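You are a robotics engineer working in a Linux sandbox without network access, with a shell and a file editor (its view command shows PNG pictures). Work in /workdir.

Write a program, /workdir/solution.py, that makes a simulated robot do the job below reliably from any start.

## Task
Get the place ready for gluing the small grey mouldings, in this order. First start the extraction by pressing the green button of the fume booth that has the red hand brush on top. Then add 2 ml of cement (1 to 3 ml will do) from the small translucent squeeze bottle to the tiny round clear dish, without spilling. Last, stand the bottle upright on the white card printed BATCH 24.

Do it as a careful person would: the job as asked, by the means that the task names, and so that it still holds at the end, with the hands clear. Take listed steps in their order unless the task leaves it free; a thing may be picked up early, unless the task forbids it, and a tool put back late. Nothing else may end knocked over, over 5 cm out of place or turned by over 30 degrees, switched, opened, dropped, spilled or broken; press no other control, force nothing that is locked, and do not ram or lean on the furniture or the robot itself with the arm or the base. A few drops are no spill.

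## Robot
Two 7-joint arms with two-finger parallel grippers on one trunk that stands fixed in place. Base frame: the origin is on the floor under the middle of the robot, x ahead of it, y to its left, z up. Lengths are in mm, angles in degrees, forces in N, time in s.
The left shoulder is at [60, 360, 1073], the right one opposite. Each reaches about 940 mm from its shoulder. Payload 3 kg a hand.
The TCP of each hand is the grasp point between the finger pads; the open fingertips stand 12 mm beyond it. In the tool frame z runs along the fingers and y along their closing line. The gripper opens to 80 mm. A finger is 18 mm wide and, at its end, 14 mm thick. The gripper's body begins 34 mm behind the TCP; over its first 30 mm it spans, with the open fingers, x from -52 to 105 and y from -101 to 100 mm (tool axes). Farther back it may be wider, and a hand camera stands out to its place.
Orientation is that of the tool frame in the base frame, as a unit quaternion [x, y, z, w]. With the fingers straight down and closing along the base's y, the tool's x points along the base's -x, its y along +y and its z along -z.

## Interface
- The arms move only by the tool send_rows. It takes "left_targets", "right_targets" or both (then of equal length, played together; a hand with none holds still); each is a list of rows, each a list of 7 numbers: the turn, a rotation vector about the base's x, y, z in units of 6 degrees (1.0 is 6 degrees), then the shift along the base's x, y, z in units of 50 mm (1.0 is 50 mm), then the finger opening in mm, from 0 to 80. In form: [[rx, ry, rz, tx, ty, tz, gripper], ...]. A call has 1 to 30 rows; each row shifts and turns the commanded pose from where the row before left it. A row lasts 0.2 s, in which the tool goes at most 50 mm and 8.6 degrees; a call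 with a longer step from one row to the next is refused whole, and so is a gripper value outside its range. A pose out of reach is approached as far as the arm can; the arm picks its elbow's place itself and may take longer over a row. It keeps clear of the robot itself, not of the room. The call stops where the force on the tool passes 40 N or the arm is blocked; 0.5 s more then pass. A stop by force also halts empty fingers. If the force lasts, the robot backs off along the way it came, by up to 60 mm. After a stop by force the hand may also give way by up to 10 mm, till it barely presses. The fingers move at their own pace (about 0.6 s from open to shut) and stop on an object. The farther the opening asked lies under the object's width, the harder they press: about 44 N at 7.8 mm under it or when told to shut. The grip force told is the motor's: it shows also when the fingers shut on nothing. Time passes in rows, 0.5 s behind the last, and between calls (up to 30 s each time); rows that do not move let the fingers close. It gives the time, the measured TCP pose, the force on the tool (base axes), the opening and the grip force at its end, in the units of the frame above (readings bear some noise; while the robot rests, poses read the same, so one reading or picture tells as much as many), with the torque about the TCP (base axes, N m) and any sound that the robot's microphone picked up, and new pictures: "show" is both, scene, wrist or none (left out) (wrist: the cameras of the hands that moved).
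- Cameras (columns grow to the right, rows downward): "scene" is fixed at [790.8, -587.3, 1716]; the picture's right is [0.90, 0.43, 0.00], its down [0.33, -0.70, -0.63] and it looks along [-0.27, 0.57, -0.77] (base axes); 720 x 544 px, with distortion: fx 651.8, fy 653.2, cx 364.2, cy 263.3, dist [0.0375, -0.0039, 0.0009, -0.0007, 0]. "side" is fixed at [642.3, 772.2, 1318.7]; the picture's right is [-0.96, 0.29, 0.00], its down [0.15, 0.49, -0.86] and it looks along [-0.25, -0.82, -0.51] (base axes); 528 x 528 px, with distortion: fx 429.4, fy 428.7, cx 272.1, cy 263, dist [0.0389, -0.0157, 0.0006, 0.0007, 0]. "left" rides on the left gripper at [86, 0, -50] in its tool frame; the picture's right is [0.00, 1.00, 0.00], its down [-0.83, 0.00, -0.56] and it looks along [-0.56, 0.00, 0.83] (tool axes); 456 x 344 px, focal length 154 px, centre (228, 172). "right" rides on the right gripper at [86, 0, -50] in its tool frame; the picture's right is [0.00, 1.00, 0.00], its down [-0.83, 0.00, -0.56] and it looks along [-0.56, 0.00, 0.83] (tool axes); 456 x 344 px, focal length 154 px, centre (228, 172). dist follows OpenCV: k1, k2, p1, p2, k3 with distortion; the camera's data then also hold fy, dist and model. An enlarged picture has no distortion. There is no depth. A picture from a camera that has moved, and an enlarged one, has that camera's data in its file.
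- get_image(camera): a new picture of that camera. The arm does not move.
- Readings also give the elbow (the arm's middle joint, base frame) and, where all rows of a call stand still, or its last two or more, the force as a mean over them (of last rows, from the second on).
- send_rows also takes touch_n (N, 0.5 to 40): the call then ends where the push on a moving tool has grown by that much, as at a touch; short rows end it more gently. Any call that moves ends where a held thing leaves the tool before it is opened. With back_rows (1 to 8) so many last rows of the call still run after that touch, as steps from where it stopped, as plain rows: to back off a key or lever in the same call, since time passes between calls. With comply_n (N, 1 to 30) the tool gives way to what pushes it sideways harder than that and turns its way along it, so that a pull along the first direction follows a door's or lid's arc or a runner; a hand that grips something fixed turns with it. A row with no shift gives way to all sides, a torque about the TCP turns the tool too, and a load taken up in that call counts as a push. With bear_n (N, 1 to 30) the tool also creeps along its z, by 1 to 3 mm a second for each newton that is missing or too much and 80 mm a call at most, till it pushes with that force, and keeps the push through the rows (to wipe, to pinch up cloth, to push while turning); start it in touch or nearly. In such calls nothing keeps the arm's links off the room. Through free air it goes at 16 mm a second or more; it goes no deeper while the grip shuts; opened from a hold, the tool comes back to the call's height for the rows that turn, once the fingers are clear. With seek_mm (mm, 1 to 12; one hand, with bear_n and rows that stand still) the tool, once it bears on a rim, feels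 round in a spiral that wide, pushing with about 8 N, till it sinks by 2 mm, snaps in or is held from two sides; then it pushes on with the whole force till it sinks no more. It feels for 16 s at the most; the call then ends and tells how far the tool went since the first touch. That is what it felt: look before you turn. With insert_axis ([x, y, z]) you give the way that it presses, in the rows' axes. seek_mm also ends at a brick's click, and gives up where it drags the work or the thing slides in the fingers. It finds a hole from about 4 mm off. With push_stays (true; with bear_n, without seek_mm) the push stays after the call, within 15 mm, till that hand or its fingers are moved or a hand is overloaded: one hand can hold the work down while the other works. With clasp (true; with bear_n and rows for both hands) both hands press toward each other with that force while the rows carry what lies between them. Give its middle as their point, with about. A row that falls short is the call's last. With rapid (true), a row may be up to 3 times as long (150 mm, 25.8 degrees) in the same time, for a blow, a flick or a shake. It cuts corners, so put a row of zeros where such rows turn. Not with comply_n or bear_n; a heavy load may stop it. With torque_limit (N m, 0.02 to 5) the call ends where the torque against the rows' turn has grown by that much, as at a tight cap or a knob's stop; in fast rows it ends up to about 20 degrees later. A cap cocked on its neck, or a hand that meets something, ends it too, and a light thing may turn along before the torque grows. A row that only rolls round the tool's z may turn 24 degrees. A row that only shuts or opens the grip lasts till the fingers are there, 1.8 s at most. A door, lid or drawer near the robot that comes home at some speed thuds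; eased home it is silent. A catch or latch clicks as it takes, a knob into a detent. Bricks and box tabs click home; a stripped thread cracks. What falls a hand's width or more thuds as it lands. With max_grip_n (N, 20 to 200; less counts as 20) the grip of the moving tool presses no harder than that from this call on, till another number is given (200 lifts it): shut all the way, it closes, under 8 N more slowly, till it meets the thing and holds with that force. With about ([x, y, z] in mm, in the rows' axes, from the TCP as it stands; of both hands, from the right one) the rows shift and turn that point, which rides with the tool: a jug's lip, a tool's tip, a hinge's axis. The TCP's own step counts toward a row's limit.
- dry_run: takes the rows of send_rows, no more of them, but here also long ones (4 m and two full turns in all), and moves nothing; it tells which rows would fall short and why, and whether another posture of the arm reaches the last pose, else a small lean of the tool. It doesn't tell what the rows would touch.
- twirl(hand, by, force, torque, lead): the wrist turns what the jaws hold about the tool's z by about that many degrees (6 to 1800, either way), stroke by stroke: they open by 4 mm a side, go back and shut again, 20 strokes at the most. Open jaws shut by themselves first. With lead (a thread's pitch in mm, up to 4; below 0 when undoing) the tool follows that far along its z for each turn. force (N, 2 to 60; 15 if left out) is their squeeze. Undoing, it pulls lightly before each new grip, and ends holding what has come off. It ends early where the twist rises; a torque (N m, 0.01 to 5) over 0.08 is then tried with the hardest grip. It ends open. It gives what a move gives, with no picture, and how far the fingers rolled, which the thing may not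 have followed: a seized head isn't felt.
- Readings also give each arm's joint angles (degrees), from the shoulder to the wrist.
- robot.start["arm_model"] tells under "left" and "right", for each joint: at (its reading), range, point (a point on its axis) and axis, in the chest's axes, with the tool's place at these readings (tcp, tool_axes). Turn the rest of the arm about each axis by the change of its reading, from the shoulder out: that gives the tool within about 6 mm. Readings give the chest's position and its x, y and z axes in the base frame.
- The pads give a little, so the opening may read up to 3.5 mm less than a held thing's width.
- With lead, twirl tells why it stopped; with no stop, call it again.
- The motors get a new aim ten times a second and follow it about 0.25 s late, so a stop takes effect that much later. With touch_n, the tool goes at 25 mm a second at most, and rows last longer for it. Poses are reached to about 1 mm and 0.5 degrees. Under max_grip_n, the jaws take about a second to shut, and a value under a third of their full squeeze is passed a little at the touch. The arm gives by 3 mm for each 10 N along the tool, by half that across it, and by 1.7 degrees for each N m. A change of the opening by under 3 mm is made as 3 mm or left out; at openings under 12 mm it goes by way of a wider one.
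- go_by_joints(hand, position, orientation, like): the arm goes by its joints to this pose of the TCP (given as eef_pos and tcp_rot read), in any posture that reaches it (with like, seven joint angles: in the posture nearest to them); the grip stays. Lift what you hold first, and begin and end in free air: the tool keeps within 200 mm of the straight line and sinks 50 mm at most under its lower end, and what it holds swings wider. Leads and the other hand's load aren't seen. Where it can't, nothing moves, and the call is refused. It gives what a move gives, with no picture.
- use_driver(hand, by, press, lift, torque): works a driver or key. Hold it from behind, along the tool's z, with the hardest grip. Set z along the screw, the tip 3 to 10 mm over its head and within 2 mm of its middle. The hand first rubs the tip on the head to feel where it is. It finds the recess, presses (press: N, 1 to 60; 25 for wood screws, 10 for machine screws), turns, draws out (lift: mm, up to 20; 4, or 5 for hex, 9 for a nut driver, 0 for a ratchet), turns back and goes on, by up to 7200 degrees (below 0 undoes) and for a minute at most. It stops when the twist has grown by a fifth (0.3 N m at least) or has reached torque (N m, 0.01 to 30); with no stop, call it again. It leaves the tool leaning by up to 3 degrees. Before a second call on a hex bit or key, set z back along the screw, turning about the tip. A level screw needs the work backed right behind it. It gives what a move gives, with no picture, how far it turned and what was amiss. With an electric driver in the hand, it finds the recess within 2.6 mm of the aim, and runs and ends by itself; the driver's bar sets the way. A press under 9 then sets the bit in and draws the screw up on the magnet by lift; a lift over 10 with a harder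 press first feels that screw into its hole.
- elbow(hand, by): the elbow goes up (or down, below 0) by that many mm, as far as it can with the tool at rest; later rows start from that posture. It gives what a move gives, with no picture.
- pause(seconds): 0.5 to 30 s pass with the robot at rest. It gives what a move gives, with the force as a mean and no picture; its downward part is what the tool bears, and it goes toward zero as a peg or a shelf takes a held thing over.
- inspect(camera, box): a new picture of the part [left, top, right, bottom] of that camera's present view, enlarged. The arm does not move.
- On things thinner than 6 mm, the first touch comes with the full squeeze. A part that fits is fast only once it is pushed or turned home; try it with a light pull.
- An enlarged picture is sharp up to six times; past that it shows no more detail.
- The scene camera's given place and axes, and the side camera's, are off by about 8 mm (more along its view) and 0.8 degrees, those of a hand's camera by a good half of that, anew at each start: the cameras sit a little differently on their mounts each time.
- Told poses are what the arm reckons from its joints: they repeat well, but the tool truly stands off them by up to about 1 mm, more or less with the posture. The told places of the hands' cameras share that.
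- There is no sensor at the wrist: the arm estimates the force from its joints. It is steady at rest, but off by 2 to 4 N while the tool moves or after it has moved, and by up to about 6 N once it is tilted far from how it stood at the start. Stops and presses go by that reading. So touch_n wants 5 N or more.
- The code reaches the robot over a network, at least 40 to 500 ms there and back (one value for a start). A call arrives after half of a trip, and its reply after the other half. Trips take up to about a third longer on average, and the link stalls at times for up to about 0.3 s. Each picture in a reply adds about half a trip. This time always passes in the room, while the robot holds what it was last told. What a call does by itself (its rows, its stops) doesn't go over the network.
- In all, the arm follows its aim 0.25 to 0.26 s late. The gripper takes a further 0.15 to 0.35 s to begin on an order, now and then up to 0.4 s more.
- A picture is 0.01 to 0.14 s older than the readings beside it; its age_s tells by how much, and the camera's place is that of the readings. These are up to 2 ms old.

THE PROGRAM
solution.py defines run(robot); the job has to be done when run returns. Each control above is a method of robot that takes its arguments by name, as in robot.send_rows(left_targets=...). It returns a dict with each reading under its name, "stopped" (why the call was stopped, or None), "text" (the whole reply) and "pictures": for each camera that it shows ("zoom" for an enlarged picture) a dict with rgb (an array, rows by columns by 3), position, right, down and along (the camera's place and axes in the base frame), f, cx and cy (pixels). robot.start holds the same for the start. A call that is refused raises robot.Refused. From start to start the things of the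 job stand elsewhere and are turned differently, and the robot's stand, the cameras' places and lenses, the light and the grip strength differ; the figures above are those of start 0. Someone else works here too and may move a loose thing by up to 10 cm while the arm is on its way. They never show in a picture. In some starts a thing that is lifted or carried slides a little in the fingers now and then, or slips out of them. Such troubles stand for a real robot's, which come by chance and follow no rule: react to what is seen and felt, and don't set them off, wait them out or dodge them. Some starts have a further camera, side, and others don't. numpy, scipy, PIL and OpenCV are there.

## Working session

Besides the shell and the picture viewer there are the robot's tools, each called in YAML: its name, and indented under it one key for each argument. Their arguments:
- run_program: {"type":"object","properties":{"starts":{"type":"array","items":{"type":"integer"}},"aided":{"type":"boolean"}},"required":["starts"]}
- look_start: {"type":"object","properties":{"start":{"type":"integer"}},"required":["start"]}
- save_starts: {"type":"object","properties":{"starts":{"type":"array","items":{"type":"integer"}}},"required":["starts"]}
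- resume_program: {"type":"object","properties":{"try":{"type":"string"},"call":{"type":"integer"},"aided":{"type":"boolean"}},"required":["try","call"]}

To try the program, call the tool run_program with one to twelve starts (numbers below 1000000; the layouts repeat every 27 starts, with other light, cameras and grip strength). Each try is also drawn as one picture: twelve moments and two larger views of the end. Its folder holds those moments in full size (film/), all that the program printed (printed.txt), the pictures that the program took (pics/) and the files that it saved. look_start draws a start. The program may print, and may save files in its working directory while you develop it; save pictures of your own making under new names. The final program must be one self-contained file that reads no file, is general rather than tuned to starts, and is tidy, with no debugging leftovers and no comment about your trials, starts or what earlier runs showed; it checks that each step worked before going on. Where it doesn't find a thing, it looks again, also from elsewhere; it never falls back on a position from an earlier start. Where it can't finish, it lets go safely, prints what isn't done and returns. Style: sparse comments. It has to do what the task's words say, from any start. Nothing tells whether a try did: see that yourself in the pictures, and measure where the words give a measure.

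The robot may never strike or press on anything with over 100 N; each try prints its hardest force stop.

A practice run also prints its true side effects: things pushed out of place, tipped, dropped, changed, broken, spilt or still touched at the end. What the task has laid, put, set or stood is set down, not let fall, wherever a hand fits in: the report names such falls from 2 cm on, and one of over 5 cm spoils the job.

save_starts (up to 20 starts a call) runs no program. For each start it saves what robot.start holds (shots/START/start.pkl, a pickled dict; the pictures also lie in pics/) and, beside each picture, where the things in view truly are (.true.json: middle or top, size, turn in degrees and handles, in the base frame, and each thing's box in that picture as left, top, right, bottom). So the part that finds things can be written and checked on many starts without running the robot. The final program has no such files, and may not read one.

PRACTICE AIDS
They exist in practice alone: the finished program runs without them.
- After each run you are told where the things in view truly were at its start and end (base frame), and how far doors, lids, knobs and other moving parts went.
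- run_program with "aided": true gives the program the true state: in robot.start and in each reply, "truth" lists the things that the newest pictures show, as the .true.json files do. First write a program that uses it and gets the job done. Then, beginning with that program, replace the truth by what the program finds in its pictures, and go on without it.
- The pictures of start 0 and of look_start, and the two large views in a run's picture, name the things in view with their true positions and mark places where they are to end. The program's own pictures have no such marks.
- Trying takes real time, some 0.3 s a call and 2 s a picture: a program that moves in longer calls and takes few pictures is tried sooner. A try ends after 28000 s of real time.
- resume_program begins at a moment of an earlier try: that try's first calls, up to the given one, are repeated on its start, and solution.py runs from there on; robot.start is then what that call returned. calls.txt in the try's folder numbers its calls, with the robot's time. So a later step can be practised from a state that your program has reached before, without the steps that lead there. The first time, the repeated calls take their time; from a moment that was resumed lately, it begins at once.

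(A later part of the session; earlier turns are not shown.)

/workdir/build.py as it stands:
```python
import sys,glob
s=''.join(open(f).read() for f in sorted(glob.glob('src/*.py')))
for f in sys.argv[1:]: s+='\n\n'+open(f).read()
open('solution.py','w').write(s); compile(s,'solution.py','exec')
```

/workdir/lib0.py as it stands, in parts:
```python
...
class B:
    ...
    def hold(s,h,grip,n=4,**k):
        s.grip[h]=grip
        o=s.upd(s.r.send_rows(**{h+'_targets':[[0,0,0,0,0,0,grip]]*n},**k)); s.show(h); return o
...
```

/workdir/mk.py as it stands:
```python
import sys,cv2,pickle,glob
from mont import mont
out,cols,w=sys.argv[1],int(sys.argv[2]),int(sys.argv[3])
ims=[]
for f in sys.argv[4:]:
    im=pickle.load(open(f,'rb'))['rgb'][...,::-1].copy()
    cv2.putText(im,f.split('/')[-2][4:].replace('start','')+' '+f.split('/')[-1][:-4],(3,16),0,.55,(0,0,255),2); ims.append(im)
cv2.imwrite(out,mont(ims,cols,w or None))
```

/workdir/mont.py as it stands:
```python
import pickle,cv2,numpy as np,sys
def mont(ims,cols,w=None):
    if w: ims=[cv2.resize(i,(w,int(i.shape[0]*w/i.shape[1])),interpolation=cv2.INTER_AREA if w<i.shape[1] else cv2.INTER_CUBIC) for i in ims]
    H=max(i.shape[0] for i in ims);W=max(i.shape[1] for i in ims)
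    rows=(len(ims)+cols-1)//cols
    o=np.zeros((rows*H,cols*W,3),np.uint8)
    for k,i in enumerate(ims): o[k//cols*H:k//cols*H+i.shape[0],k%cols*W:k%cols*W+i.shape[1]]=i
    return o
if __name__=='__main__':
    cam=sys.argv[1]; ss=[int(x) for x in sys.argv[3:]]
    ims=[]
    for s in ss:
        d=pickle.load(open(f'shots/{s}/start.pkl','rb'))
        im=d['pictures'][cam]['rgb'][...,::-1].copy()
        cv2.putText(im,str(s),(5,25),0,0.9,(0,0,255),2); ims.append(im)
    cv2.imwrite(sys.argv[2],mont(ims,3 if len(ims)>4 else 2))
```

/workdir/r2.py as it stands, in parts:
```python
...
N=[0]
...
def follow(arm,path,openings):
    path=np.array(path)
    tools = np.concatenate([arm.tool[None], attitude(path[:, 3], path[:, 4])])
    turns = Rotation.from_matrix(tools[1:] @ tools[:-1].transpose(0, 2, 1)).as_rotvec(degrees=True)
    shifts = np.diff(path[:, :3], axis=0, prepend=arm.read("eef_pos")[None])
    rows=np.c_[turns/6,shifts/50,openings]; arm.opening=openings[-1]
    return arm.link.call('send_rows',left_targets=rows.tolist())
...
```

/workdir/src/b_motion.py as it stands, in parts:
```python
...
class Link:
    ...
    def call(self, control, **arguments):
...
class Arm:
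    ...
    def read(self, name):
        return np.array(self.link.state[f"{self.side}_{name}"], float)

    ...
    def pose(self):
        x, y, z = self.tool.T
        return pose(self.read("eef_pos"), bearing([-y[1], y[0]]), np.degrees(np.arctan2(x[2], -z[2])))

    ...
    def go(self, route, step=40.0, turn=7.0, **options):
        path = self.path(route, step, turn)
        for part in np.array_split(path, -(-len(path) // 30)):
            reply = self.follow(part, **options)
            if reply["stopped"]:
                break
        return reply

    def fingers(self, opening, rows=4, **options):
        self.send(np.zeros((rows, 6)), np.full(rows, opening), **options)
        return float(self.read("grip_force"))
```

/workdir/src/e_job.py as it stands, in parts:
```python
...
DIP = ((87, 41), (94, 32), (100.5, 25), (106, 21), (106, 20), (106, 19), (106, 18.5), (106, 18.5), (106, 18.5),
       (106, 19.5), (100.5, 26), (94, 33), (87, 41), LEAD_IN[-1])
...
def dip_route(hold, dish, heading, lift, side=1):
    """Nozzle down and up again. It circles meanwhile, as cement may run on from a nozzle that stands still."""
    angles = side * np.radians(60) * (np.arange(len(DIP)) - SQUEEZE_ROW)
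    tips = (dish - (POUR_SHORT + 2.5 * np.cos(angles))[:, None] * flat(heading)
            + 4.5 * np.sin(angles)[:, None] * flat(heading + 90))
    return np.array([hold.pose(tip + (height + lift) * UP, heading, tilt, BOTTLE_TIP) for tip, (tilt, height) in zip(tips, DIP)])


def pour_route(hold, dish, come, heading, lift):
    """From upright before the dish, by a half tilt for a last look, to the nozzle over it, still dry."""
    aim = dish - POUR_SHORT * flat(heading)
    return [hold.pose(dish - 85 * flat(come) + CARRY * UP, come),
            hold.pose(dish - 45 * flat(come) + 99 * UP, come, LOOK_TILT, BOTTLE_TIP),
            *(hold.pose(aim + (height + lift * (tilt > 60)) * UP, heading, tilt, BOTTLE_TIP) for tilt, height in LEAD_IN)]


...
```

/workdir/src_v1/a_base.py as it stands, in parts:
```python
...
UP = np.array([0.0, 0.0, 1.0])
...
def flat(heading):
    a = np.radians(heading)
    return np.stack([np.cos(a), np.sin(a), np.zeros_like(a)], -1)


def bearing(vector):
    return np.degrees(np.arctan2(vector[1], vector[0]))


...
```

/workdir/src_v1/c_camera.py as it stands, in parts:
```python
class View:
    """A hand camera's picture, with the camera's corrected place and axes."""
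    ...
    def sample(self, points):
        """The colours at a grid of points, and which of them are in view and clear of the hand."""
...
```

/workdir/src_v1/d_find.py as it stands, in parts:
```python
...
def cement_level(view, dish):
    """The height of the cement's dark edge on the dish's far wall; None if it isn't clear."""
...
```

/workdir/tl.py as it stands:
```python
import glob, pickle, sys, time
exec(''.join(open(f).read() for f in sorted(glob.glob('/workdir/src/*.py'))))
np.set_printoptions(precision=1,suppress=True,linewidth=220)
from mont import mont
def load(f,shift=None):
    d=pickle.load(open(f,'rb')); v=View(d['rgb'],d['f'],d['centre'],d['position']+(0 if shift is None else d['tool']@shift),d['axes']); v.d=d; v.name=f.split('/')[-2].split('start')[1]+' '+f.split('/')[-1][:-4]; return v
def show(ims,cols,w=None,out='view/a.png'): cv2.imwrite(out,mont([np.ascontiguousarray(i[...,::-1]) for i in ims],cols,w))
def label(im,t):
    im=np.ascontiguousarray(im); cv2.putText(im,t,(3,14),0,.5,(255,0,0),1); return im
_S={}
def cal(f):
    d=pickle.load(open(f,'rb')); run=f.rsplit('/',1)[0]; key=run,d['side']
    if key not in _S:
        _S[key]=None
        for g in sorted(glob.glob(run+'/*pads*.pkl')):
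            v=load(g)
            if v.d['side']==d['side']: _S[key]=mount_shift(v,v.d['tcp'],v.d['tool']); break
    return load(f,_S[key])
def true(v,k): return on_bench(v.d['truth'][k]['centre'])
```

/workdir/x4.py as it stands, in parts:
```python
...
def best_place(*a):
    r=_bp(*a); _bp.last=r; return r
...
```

run_program:
  starts: [137,112,115,109]
  aided: true

```text
start 137: the program ran to its end; ended at 161 s after 93 calls; force stops 0; side effects: spilled 3 ml or g; something was spilt; picture: runs/039_start137/film.png
truly, at the start (base frame, mm): green start button of the left fume booth middle [844.0, -213.0, 898.0], slid to -0.0 (shut 0.0, open 4.0); squeeze bottle of plastic cement middle [562.0, 254.0, 791.0], turned 67.0 degrees; clear cement dish middle [473.0, 316.0, 753.0], turned -9.0 degrees; batch card middle [364.0, 299.0, 751.0], turned 97.0 degrees; cone peg middle [606.0, 220.0, 752.0], turned -70.0 degrees; cone peg middle [586.0, 204.0, 752.0], turned 150.0 degrees; plain-headed moulding middle [650.0, 277.0, 754.0], turned -65.0 degrees; cone peg middle [602.0, 201.0, 752.0], turned 160.0 degrees; cone peg middle [620.0, 221.0, 752.0], turned 10.0 degrees; cone peg middle [594.0, 187.0, 752.0], turned -30.0 degrees; cone peg middle [632.0, 208.0, 752.0], turned -120.0 degrees; cone peg middle [615.0, 195.0, 752.0], turned -10.0 degrees; cone peg middle [586.0, 173.0, 752.0], turned 70.0 degrees; cone peg middle [607.0, 181.0, 752.0], turned 25.0 degrees; cone peg middle [630.0, 192.0, 752.0], turned 110.0 degrees; cone peg middle [609.0, 163.0, 752.0], turned -140.0 degrees
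truly, at the end (base frame, mm): green start button of the left fume booth middle [844.0, -213.0, 898.0], slid to -0.0 (shut 0.0, open 4.0); squeeze bottle of plastic cement middle [364.0, 297.0, 794.0], turned -98.0 degrees; clear cement dish middle [473.0, 316.0, 753.0], turned -9.0 degrees; batch card middle [364.0, 299.0, 751.0], turned 97.0 degrees
truly, parts that move: green start button of the left fume booth slides from 0 (shut) to 4 (open) mm: -0 at the start, -0 to 3.6 on the way, -0 at the end; red stop button of the left fume booth slides from 0 (shut) to 4 (open) mm: -0 at the start, -0 to -0 on the way, -0 at the end; fan speed knob of the left fume booth turns from 0 (shut) to 120 (open) degrees: 0 at the start, 0 to 0 on the way, 0 at the end
survey| 42 b 0.42 e1.8 | 47 c 0.68 e0.6 | 52 d 0.77 e1.1 | 57 b 0.40 e0.8 | .18.5 ...LV 3.0| .83 d 0.74 e1.1 | 
SQ h-255 l7 (16.5) 20.2 (12.6) 19.6 (12.6) .(8.9) h NO|19.5 given 0.83/1.90| LV 7.9| ...120 d 0.55 e1.1 | 
SQ h105 l7 (8.8) .given 2.02/1.90| LV None| ....143 c 0.51 e3.3 | ..touch 0.6| .156 b 0.41 e1.3 | Done: the extraction is on, about 2.0 ml were added, and the bottle stands on the card.

start 112: the program ran to its end; ended at 88 s after 49 calls; force stops 0; side effects: none; picture: runs/039_start112/film.png
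truly, at the start (base frame, mm): green start button of the left fume booth middle [844.0, -163.0, 898.0], slid to -0.0 (shut 0.0, open 4.0); squeeze bottle of plastic cement middle [523.0, 483.0, 791.0], turned 66.0 degrees; clear cement dish middle [522.0, 130.0, 753.0], turned 31.0 degrees; batch card middle [468.0, 240.0, 751.0], turned -62.0 degrees; cone peg middle [586.0, 254.0, 752.0], turned 150.0 degrees; cone peg middle [606.0, 270.0, 752.0], turned -70.0 degrees; cone peg middle [594.0, 237.0, 752.0], turned -30.0 degrees; cone peg middle [602.0, 251.0, 752.0], turned 160.0 degrees; cone peg middle [586.0, 223.0, 752.0], turned 70.0 degrees; cone peg middle [620.0, 271.0, 752.0], turned 10.0 degrees; cone peg middle [607.0, 231.0, 752.0], turned 25.0 degrees; cone peg middle [615.0, 245.0, 752.0], turned -10.0 degrees; cone peg middle [609.0, 213.0, 752.0], turned -140.0 degrees; cone peg middle [632.0, 258.0, 752.0], turned -120.0 degrees; cone peg middle [630.0, 242.0, 752.0], turned 110.0 degrees; plain-headed moulding middle [650.0, 327.0, 754.0], turned -65.0 degrees
truly, at the end (base frame, mm): green start button of the left fume booth middle [844.0, -163.0, 898.0], slid to -0.0 (shut 0.0, open 4.0); squeeze bottle of plastic cement middle [522.0, 482.0, 791.0], turned 65.0 degrees; clear cement dish middle [522.0, 130.0, 753.0], turned 31.0 degrees; batch card middle [468.0, 240.0, 751.0], turned -62.0 degrees
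truly, parts that move: green start button of the left fume booth slides from 0 (shut) to 4 (open) mm: -0 at the start, -0 to 3.6 on the way, -0 at the end; red stop button of the left fume booth slides from 0 (shut) to 4 (open) mm: -0 at the start, -0 to -0 on the way, -0 at the end; fan speed knob of the left fume booth turns from 0 (shut) to 120 (open) degrees: 0 at the start, 0 to 0 on the way, 0 at the end
survey| 42 b 0.41 e1.3 | 47 c 0.69 e1.1 | 53 d 0.76 e0.7 | 58 b 0.44 e0.4 | .17.3 ..Not done: adding the cement, standing the bottle on the card; no safe way for the arm was found.
ASIDE| touch 0.3| .82 b 0.45 e0.3 |

start 115: the program ran to its end; ended at 155 s after 90 calls; force stops 0; side effects: none; picture: runs/039_start115/film.png
truly, at the start (base frame, mm): green start button of the left fume booth middle [411.0, -783.0, 898.0], slid to -0.0 (shut 0.0, open 4.0); squeeze bottle of plastic cement middle [536.0, -177.0, 791.0], turned -142.0 degrees; clear cement dish middle [388.0, -242.0, 753.0], turned 122.0 degrees; batch card middle [482.0, 11.0, 751.0], turned 17.0 degrees; red stop button of the left fume booth middle [407.0, -787.0, 985.0], slid to -0.0 (shut 0.0, open 4.0); black-headed moulding middle [477.0, -491.0, 754.0], turned -5.0 degrees; black-headed moulding middle [465.0, -470.0, 754.0], turned 115.0 degrees; black-headed moulding middle [445.0, -455.0, 754.0], turned 15.0 degrees; black-headed moulding middle [495.0, -511.0, 754.0], turned -55.0 degrees; black-headed moulding middle [425.0, -449.0, 754.0], turned 65.0 degrees; black-headed moulding middle [394.0, -495.0, 754.0], turned 125.0 degrees; black-headed moulding middle [425.0, -548.0, 754.0], turned -105.0 degrees; black-headed moulding middle [393.0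, -516.0, 754.0], turned -175.0 degrees; black-headed moulding middle [441.0, -557.0, 754.0], turned -15.0 degrees; black-headed moulding middle [390.0, -478.0, 754.0], turned 65.0 degrees; black-headed moulding middle [405.0, -451.0, 754.0], turned 105.0 degrees
truly, at the end (base frame, mm): green start button of the left fume booth middle [411.0, -783.0, 898.0], slid to -0.0 (shut 0.0, open 4.0); squeeze bottle of plastic cement middle [482.0, 13.0, 794.0], turned 113.0 degrees; clear cement dish middle [388.0, -242.0, 753.0], turned 122.0 degrees; batch card middle [482.0, 11.0, 751.0], turned 17.0 degrees; red stop button of the left fume booth middle [407.0, -787.0, 985.0], slid to -0.0 (shut 0.0, open 4.0)
truly, parts that move: green start button of the left fume booth slides from 0 (shut) to 4 (open) mm: -0 at the start, -0 to 4 on the way, -0 at the end; red stop button of the left fume booth slides from 0 (shut) to 4 (open) mm: -0 at the start, -0 to -0 on the way, -0 at the end; fan speed knob of the left fume booth turns from 0 (shut) to 120 (open) degrees: 0 at the start, 0 to 0 on the way, 0 at the end
survey| 49 b 0.49 e2.2 | 54 c 0.74 e2.1 | 60 d 0.66 e2.0 | 68 b 0.35 e1.3 | .21.3 .....LV None| .91 d 0.61 e1.4 | 
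SQ h-60 l0 (8.8) 20.7 (11.5) .(10.4) 20.9 (13.3) .given 2.11/1.90| LV 6.2| ......136 c 0.60 e1.4 | ..touch 0.9| .149 b 0.37 e1.1 | Done: the extraction is on, about 2.1 ml were added, and the bottle stands on the card.

start 109: the program ran to its end; ended at 159 s after 93 calls; force stops 0; side effects: none; picture: runs/039_start109/film.png
truly, at the start (base frame, mm): green start button of the left fume booth middle [844.0, -213.0, 898.0], slid to -0.0 (shut 0.0, open 4.0); squeeze bottle of plastic cement middle [570.0, 122.0, 791.0], turned -160.0 degrees; clear cement dish middle [685.0, 395.0, 753.0], turned 120.0 degrees; batch card middle [362.0, 191.0, 751.0], turned 153.0 degrees; plain-headed moulding middle [650.0, 277.0, 754.0], turned -65.0 degrees; sheet of paper with paint spots middle [908.0, 405.0, 1060.0], its own corners [[854.0, 456.0, 1060.0], [862.0, 346.0, 1060.0], [962.0, 353.0, 1060.0], [954.0, 463.0, 1060.0]], 100% lying open; plate moulding middle [795.0, 299.0, 752.0], turned 80.0 degrees; plate moulding middle [794.0, 317.0, 752.0], turned -30.0 degrees; crumpled tape scrap middle [757.0, 185.0, 753.0], turned -125.0 degrees; plain-headed moulding middle [800.0, 281.0, 754.0], turned 110.0 degrees; plate moulding middle [808.0, 308.0, 752.0], turned -80.0 degrees; blue dispensing needle middle [748.0, 168.0, 753.0], turned -148.0 degrees; plain-headed moulding middle [811.0, 351.0, 754.0], turned 30.0 degrees; crumpled tape scrap middle [775.0, 176.0, 753.0], turned -40.0 degrees; plate moulding middle [819.0, 219.0, 752.0], turned 10.0 degrees; thumb key of the lighter middle [807.0, 181.0, 756.0], slid to -0.0 (shut 0.0, open 5.0)
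truly, at the end (base frame, mm): green start button of the left fume booth middle [844.0, -213.0, 898.0], slid to -0.0 (shut 0.0, open 4.0); squeeze bottle of plastic cement middle [360.0, 192.0, 794.0], turned 79.0 degrees; clear cement dish middle [686.0, 395.0, 753.0], turned 120.0 degrees; batch card middle [362.0, 191.0, 751.0], turned 153.0 degrees
truly, parts that move: green start button of the left fume booth slides from 0 (shut) to 4 (open) mm: -0 at the start, -0 to 3.5 on the way, -0 at the end; thumb key of the lighter slides from 0 (shut) to 5 (open) mm: -0 at the start, -0 to -0 on the way, -0 at the end; red stop button of the left fume booth slides from 0 (shut) to 4 (open) mm: -0 at the start, -0 to -0 on the way, -0 at the end; fan speed knob of the left fume booth turns from 0 (shut) to 120 (open) degrees: 0 at the start, 0 to 0 on the way, 0 at the end
survey| 43 b 0.42 e0.7 | 49 c 0.72 e0.8 | 57 d 0.47 e1.1 | 66 b 0.31 e1.2 | .17.0 ......LV 6.3| .97 d 0.60 e0.6 | 
SQ h-315 l7 (8.8) 16.9 (8.4) 16.6 (11.5) .(8.5) .given 1.58/1.45| LV 5.2| .......142 c 0.59 e1.7 | ..touch 0.2| .156 b 0.37 e0.3 | Done: the extraction is on, about 1.6 ml were added, and the bottle stands on the card.
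```

```bash
cd /workdir && ls runs/039_start137/*.pkl | xargs -n1 basename | tr '\n' ' '; echo; ls runs/039_start115/*.pkl | xargs -n1 basename | tr '\n' ' '; echo;  ls runs/039_start109/*.pkl | xargs -n1 basename | tr '\n' ' '
```

```text
01_survey.pkl 02_survey.pkl 03_bottle.pkl 04_card.pkl 05_dish.pkl 06_bottle.pkl 07_hold.pkl 08_hold.pkl 09_hold.pkl 10_hold.pkl 11_level.pkl 12_hold.pkl 13_dish.pkl 14_hold.pkl 15_hold.pkl 16_poured.pkl 17_level.pkl 18_hold.pkl 19_hold.pkl 20_hold.pkl 21_dish.pkl 22_hold.pkl 23_poured.pkl 24_level.pkl 25_hold.pkl 26_hold.pkl 27_hold.pkl 28_hold.pkl 29_card.pkl 30_hold.pkl 31_hold.pkl 32_hold.pkl 33_bottle.pkl 
01_survey.pkl 02_survey.pkl 03_bottle.pkl 04_card.pkl 05_dish.pkl 06_bottle.pkl 07_hold.pkl 08_hold.pkl 09_hold.pkl 10_hold.pkl 11_hold.pkl 12_hold.pkl 13_level.pkl 14_hold.pkl 15_dish.pkl 16_hold.pkl 17_hold.pkl 18_poured.pkl 19_level.pkl 20_hold.pkl 21_hold.pkl 22_hold.pkl 23_hold.pkl 24_hold.pkl 25_hold.pkl 26_card.pkl 27_hold.pkl 28_hold.pkl 29_hold.pkl 30_bottle.pkl 
01_survey.pkl 02_survey.pkl 03_bottle.pkl 04_card.pkl 05_dish.pkl 06_bottle.pkl 07_hold.pkl 08_hold.pkl 09_hold.pkl 10_hold.pkl 11_hold.pkl 12_hold.pkl 13_hold.pkl 14_level.pkl 15_hold.pkl 16_dish.pkl 17_hold.pkl 18_hold.pkl 19_poured.pkl 20_level.pkl 21_hold.pkl 22_hold.pkl 23_hold.pkl 24_hold.pkl 25_hold.pkl 26_hold.pkl 27_hold.pkl 28_card.pkl 29_hold.pkl 30_hold.pkl 31_hold.pkl 32_bottle.pkl 
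```

```bash
cd /workdir && A=runs/039_start137; B=runs/039_start115; C=runs/039_start109; python mk.py view/a.png 4 340 $A/06_* $A/14_* $A/15_* $A/17_* $B/06_* $B/16_* $B/18_* $B/19_* $C/06_* $C/17_* $C/19_* $C/20_*
```

```text
(no output)
```

View /workdir/view/a.png

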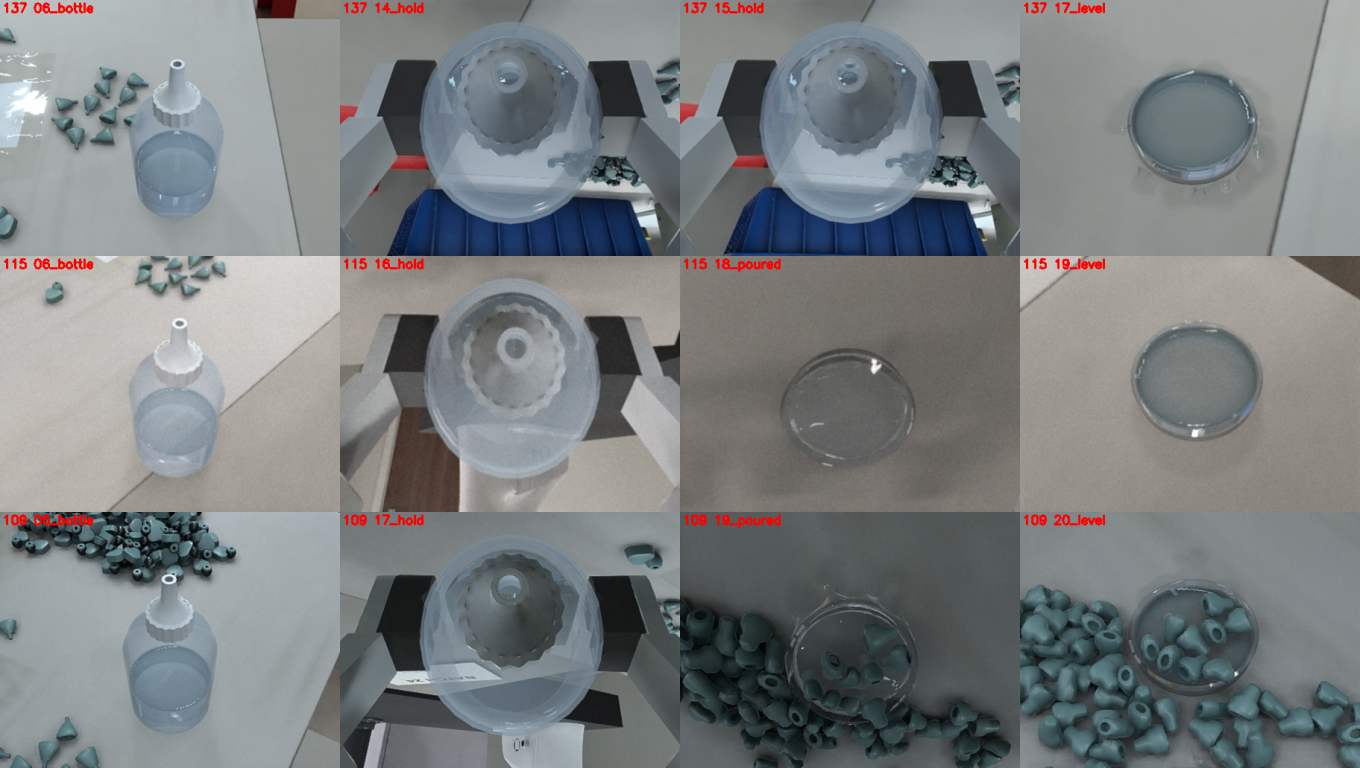

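```bash
cd /workdir && cat >> r2base.py <<'EOF'
def raster(arm,hold,z,tilt=106):
    r=np.array(pour_route(hold,np.array([503.1,306.3,750.]),105,105,7)); arm.go(r[2:],step=10,turn=4)
    pts=[(497+(36 if (k//2+k)%2 else 0),305-2*(k//2)) for k in range(40)]
    t=arm.link.state['time']
    arm.go([hold.pose(np.array([*pts[0],750+z]),105,tilt,83)],step=10,turn=6)
    arm.go([hold.pose(np.array([*p,750+z]),105,tilt,83) for p in pts],step=1.5)
    print('exposure',arm.link.state['time']-t)
EOF
cp r2base.py r2.py && echo 'EXP="raster(arm,hold,19.5)"' >> r2.py && python build.py r2.py
```

```text
(no output)
```

resume_program:
  try: "023_start83"
  call: 54

```text
start 83: the program ran to its end; ended at 215 s after 20 calls; force stops 0; side effects: glue bottle tipped; harm booked: pinch n (glue bottle, law squeeze: 0.0 to 19.8); spilled 6 ml or g; glue bottle is still touched; something was spilt; picture: runs/040_start83/film.png
truly, at the start (base frame, mm): green start button of the left fume booth middle [844.0, -213.0, 898.0], slid to -0.0 (shut 0.0, open 4.0); squeeze bottle of plastic cement middle [562.0, 254.0, 791.0], turned 67.0 degrees; clear cement dish middle [473.0, 316.0, 753.0], turned -9.0 degrees; batch card middle [364.0, 299.0, 751.0], turned 97.0 degrees; cone peg middle [586.0, 204.0, 752.0], turned 150.0 degrees; cone peg middle [606.0, 220.0, 752.0], turned -70.0 degrees; cone peg middle [602.0, 201.0, 752.0], turned 160.0 degrees; cone peg middle [620.0, 221.0, 752.0], turned 10.0 degrees; cone peg middle [594.0, 187.0, 752.0], turned -30.0 degrees; plain-headed moulding middle [650.0, 277.0, 754.0], turned -65.0 degrees; cone peg middle [586.0, 173.0, 752.0], turned 70.0 degrees; small moulding middle [661.0, 351.0, 752.0],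 turned -90.0 degrees; cone peg middle [615.0, 195.0, 752.0], turned -10.0 degrees; cone peg middle [632.0, 208.0, 752.0], turned -120.0 degrees; cone peg middle [607.0, 181.0, 752.0], turned 25.0 degrees; small moulding middle [674.0, 333.0, 752.0], turned -40.0 degrees
truly, at the end (base frame, mm): green start button of the left fume booth middle [844.0, -213.0, 898.0], slid to -0.0 (shut 0.0, open 4.0); squeeze bottle of plastic cement middle [508.0, 228.0, 781.0], turned 163.0 degrees; clear cement dish middle [469.0, 306.0, 753.0], turned -7.0 degrees; batch card middle [364.0, 299.0, 751.0], turned 97.0 degrees; cone peg middle [586.0, 204.0, 752.0], turned 150.0 degrees; cone peg middle [594.0, 187.0, 752.0], turned -30.0 degrees; cone peg middle [606.0, 220.0, 752.0], turned -70.0 degrees; cone peg middle [586.0, 173.0, 752.0], turned 70.0 degrees; cone peg middle [602.0, 201.0, 752.0], turned 160.0 degrees; cone peg middle [607.0, 181.0, 752.0], turned 25.0 degrees; cone peg middle [615.0, 195.0, 752.0], turned -10.0 degrees; cone peg middle [620.0, 221.0, 752.0], turned 10.0 degrees; cone peg middle [632.0, 208.0, 752.0], turned -120.0 degrees; cone peg middle [630.0, 192.0, 752.0], turned 110.0 degrees; plain-headed moulding middle [650.0, 277.0, 754.0], turned -65.0 degrees; small moulding middle [661.0, 351.0, 752.0], turned -90.0 degrees
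truly, parts that move: green start button of the left fume booth slides from 0 (shut) to 4 (open) mm: -0 at the start, -0 to -0 on the way, -0 at the end
exposure 115.6
```

```bash
cd /workdir && cat >> r2base.py <<'EOF'
def dishshot(arm,dish,tag):
    tcp,tool=arm.read('eef_pos'),arm.tool; pos=tcp+tool@np.array([86,0,-50.]); ax=np.array([[0,1,0],[-.83,0,-.56],[-.56,0,.83]])@tool.T
    l=(dish+4*UP-pos)@ax.T; u=np.array([228,172])+154*l[:2]/l[2]
    r=arm.link.robot.inspect(camera='left',box=[int(u[0]-57),max(0,int(u[1]-43)),int(u[0]+57),max(0,int(u[1]-43))+86])['pictures']['zoom']; N[0]+=1
    pickle.dump(dict(r,tcp=tcp,tool=tool),open(f'{N[0]:02d}_{tag}.pkl','wb'))
VEE=((87,41),(94,33),(100.5,27),(106,23),(106,20.5),(106,18.5),(106,20.5),(106,23),(106,26),(106,29),(100.5,33),(94,38),(87,44),(80,50))
FLAT=DIP
def onedip(arm,hold,dish,prof,lift,side=1,sq=False):
    globals()['DIP']=prof
    path=dip_route(hold,dish,105,lift,side); path[-1]=pour_route(hold,dish,105,105,7)[-1]
    e=arm.fingers(41.4-1.8,5) if sq else 0
    arm.follow(path,openings=np.where(np.arange(len(path))<4,arm.opening,0.))
    if sq: print(e,arm.read('grip_force'))
EOF
cp r2base.py r2.py && cat >> r2.py <<'EOF'
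EXP="""
dish=np.array([473.1,316.3,750.]); arm.go(route[2:],step=10,turn=4); dishshot(arm,dish,'start')
for tag,prof,lift in (('vee0',VEE,0),('vee7',VEE,7),('flat7',FLAT,7)):
    onedip(arm,hold,dish,prof,lift)
    for t in (1,2,2,3): link.call('pause',seconds=t); dishshot(arm,dish,tag)
"""
EOF
python build.py r2.py
```

```text
(no output)
```

resume_program:
  try: "023_start83"
  call: 54

```text
start 83: the program ran to its end; ended at 141 s after 29 calls; force stops 0; side effects: glue bottle tipped; harm booked: pinch n (glue bottle, law squeeze: 0.0 to 17.3); glue bottle is still touched; something was spilt; picture: runs/041_start83/film.png
truly, at the start (base frame, mm): green start button of the left fume booth middle [844.0, -213.0, 898.0], slid to -0.0 (shut 0.0, open 4.0); squeeze bottle of plastic cement middle [562.0, 254.0, 791.0], turned 67.0 degrees; clear cement dish middle [473.0, 316.0, 753.0], turned -9.0 degrees; batch card middle [364.0, 299.0, 751.0], turned 97.0 degrees; cone peg middle [586.0, 204.0, 752.0], turned 150.0 degrees; cone peg middle [606.0, 220.0, 752.0], turned -70.0 degrees; cone peg middle [602.0, 201.0, 752.0], turned 160.0 degrees; cone peg middle [620.0, 221.0, 752.0], turned 10.0 degrees; cone peg middle [594.0, 187.0, 752.0], turned -30.0 degrees; plain-headed moulding middle [650.0, 277.0, 754.0], turned -65.0 degrees; cone peg middle [586.0, 173.0, 752.0], turned 70.0 degrees; small moulding middle [661.0, 351.0, 752.0], turned -90.0 degrees; cone peg middle [615.0, 195.0, 752.0], turned -10.0 degrees; cone peg middle [632.0, 208.0, 752.0], turned -120.0 degrees; cone peg middle [607.0, 181.0, 752.0], turned 25.0 degrees; small moulding middle [674.0, 333.0, 752.0], turned -40.0 degrees
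truly, at the end (base frame, mm): green start button of the left fume booth middle [844.0, -213.0, 898.0], slid to -0.0 (shut 0.0, open 4.0); squeeze bottle of plastic cement middle [487.0, 266.0, 799.0], turned -150.0 degrees; clear cement dish middle [473.0, 316.0, 753.0], turned -9.0 degrees; batch card middle [364.0, 299.0, 751.0], turned 97.0 degrees; cone peg middle [586.0, 204.0, 752.0], turned 150.0 degrees; cone peg middle [606.0, 220.0, 752.0], turned -70.0 degrees; cone peg middle [602.0, 201.0, 752.0], turned 160.0 degrees; cone peg middle [594.0, 187.0, 752.0], turned -30.0 degrees; cone peg middle [586.0, 173.0, 752.0], turned 70.0 degrees; cone peg middle [620.0, 221.0, 752.0], turned 10.0 degrees; cone peg middle [615.0, 195.0, 752.0], turned -10.0 degrees; cone peg middle [607.0, 181.0, 752.0], turned 25.0 degrees; cone peg middle [632.0, 208.0, 752.0], turned -120.0 degrees; cone peg middle [630.0, 192.0, 752.0], turned 110.0 degrees; plain-headed moulding middle [650.0, 277.0, 754.0], turned -65.0 degrees; small moulding middle [661.0, 351.0, 752.0], turned -90.0 degrees
truly, parts that move: green start button of the left fume booth slides from 0 (shut) to 4 (open) mm: -0 at the start, -0 to -0 on the way, -0 at the end
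```

```bash
cd /workdir && python - <<'EOF'
from tl import *
ims=[]
fs=sorted(glob.glob('runs/041_start83/*.pkl'))
for f in fs[:1]+fs[2:]:
    im=pickle.load(open(f,'rb'))['rgb'].astype(float); im=np.clip(im*130/np.median(im),0,255).astype(np.uint8); ims.append(label(im,f.split('/')[-1][:-4]))
show(ims,4,340)
EOF
```

```text
(no output)
```

View /workdir/view/a.png

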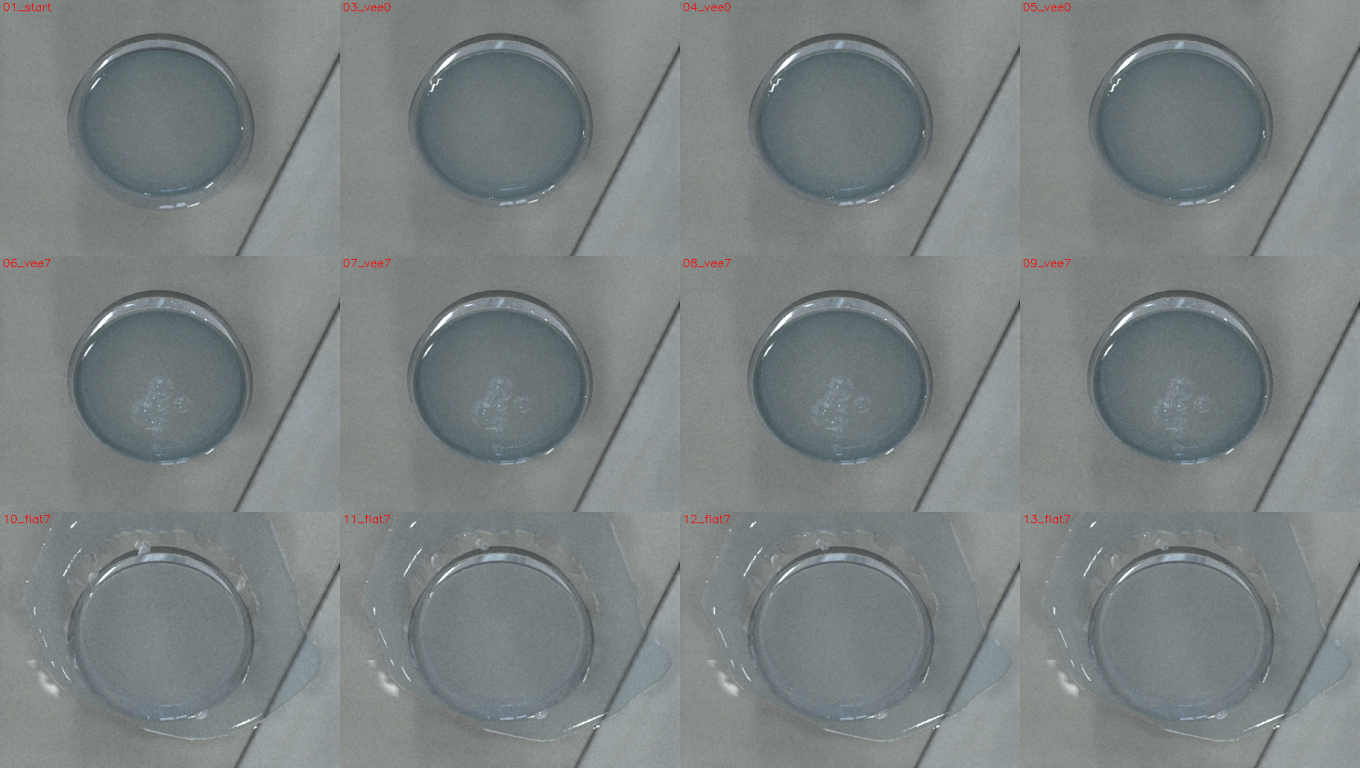

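```bash
cd /workdir && cat > t_lv9.py <<'EOF'
from tl import *
import matplotlib; matplotlib.use('Agg')
EOF
python -c "import matplotlib" 2>&1 | tail -1; cat > t_lv9.py <<'EOF'
from tl import *
def loadz(f):
    d=pickle.load(open(f,'rb')); 
    v=View(d['rgb'],d['f'],np.array([d['cx'],d['cy']])-.5,np.array(d['position']),np.array([d[k] for k in ('right','down','along')])); v.hide_hand=False; return v
ims=[]
for f in sorted(glob.glob(sys.argv[1]+'/*.pkl')):
    v=loadz(f); near=np.array([473.1,316.3,750])
    sc,p=best_place(partial(round_scores,[(7.,17.)]),v,near,28,.15)
    hs=np.arange(1.,10,.05); wall=p+15.2*flat(bearing(p-v.position)+np.arange(-100,100,1.5))
    c=v.sample(wall+hs[::-1,None,None]*UP)[0]
    print(f[-14:],'%.2f'%sc,p[:2],cement_level(v,p))
    c=np.clip(c*130/np.median(c),0,255); c=np.clip((c-130)*2.5+130,0,255).astype(np.uint8); c[::20,:6]=(255,0,0)
    ims.append(label(c,f.split('/')[-1][:-4]))
show(ims,7)
EOF
python t_lv9.py runs/041_start83
```

```text
ModuleNotFoundError: No module named 'matplotlib'
3/01_start.pkl 0.23 [469.7 315.4] None
83/02_vee0.pkl 0.23 [472.3 315.7] None
83/03_vee0.pkl 0.24 [472.2 314.9] None
83/04_vee0.pkl 0.23 [472.2 314.8] 4.500000000000002
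83/05_vee0.pkl 0.24 [472.3 315.8] None
83/06_vee7.pkl 0.27 [468.7 314.7] None
83/07_vee7.pkl 0.28 [473.8 315.8] None
83/08_vee7.pkl 0.27 [473.9 315.9] None
83/09_vee7.pkl 0.25 [473.8 315.8] None
3/10_flat7.pkl 0.22 [472.5 314.8] None
3/11_flat7.pkl 0.24 [472.5 314.9] None
3/12_flat7.pkl 0.24 [472.5 314.8] None
3/13_flat7.pkl 0.25 [472.5 314.8] None
```

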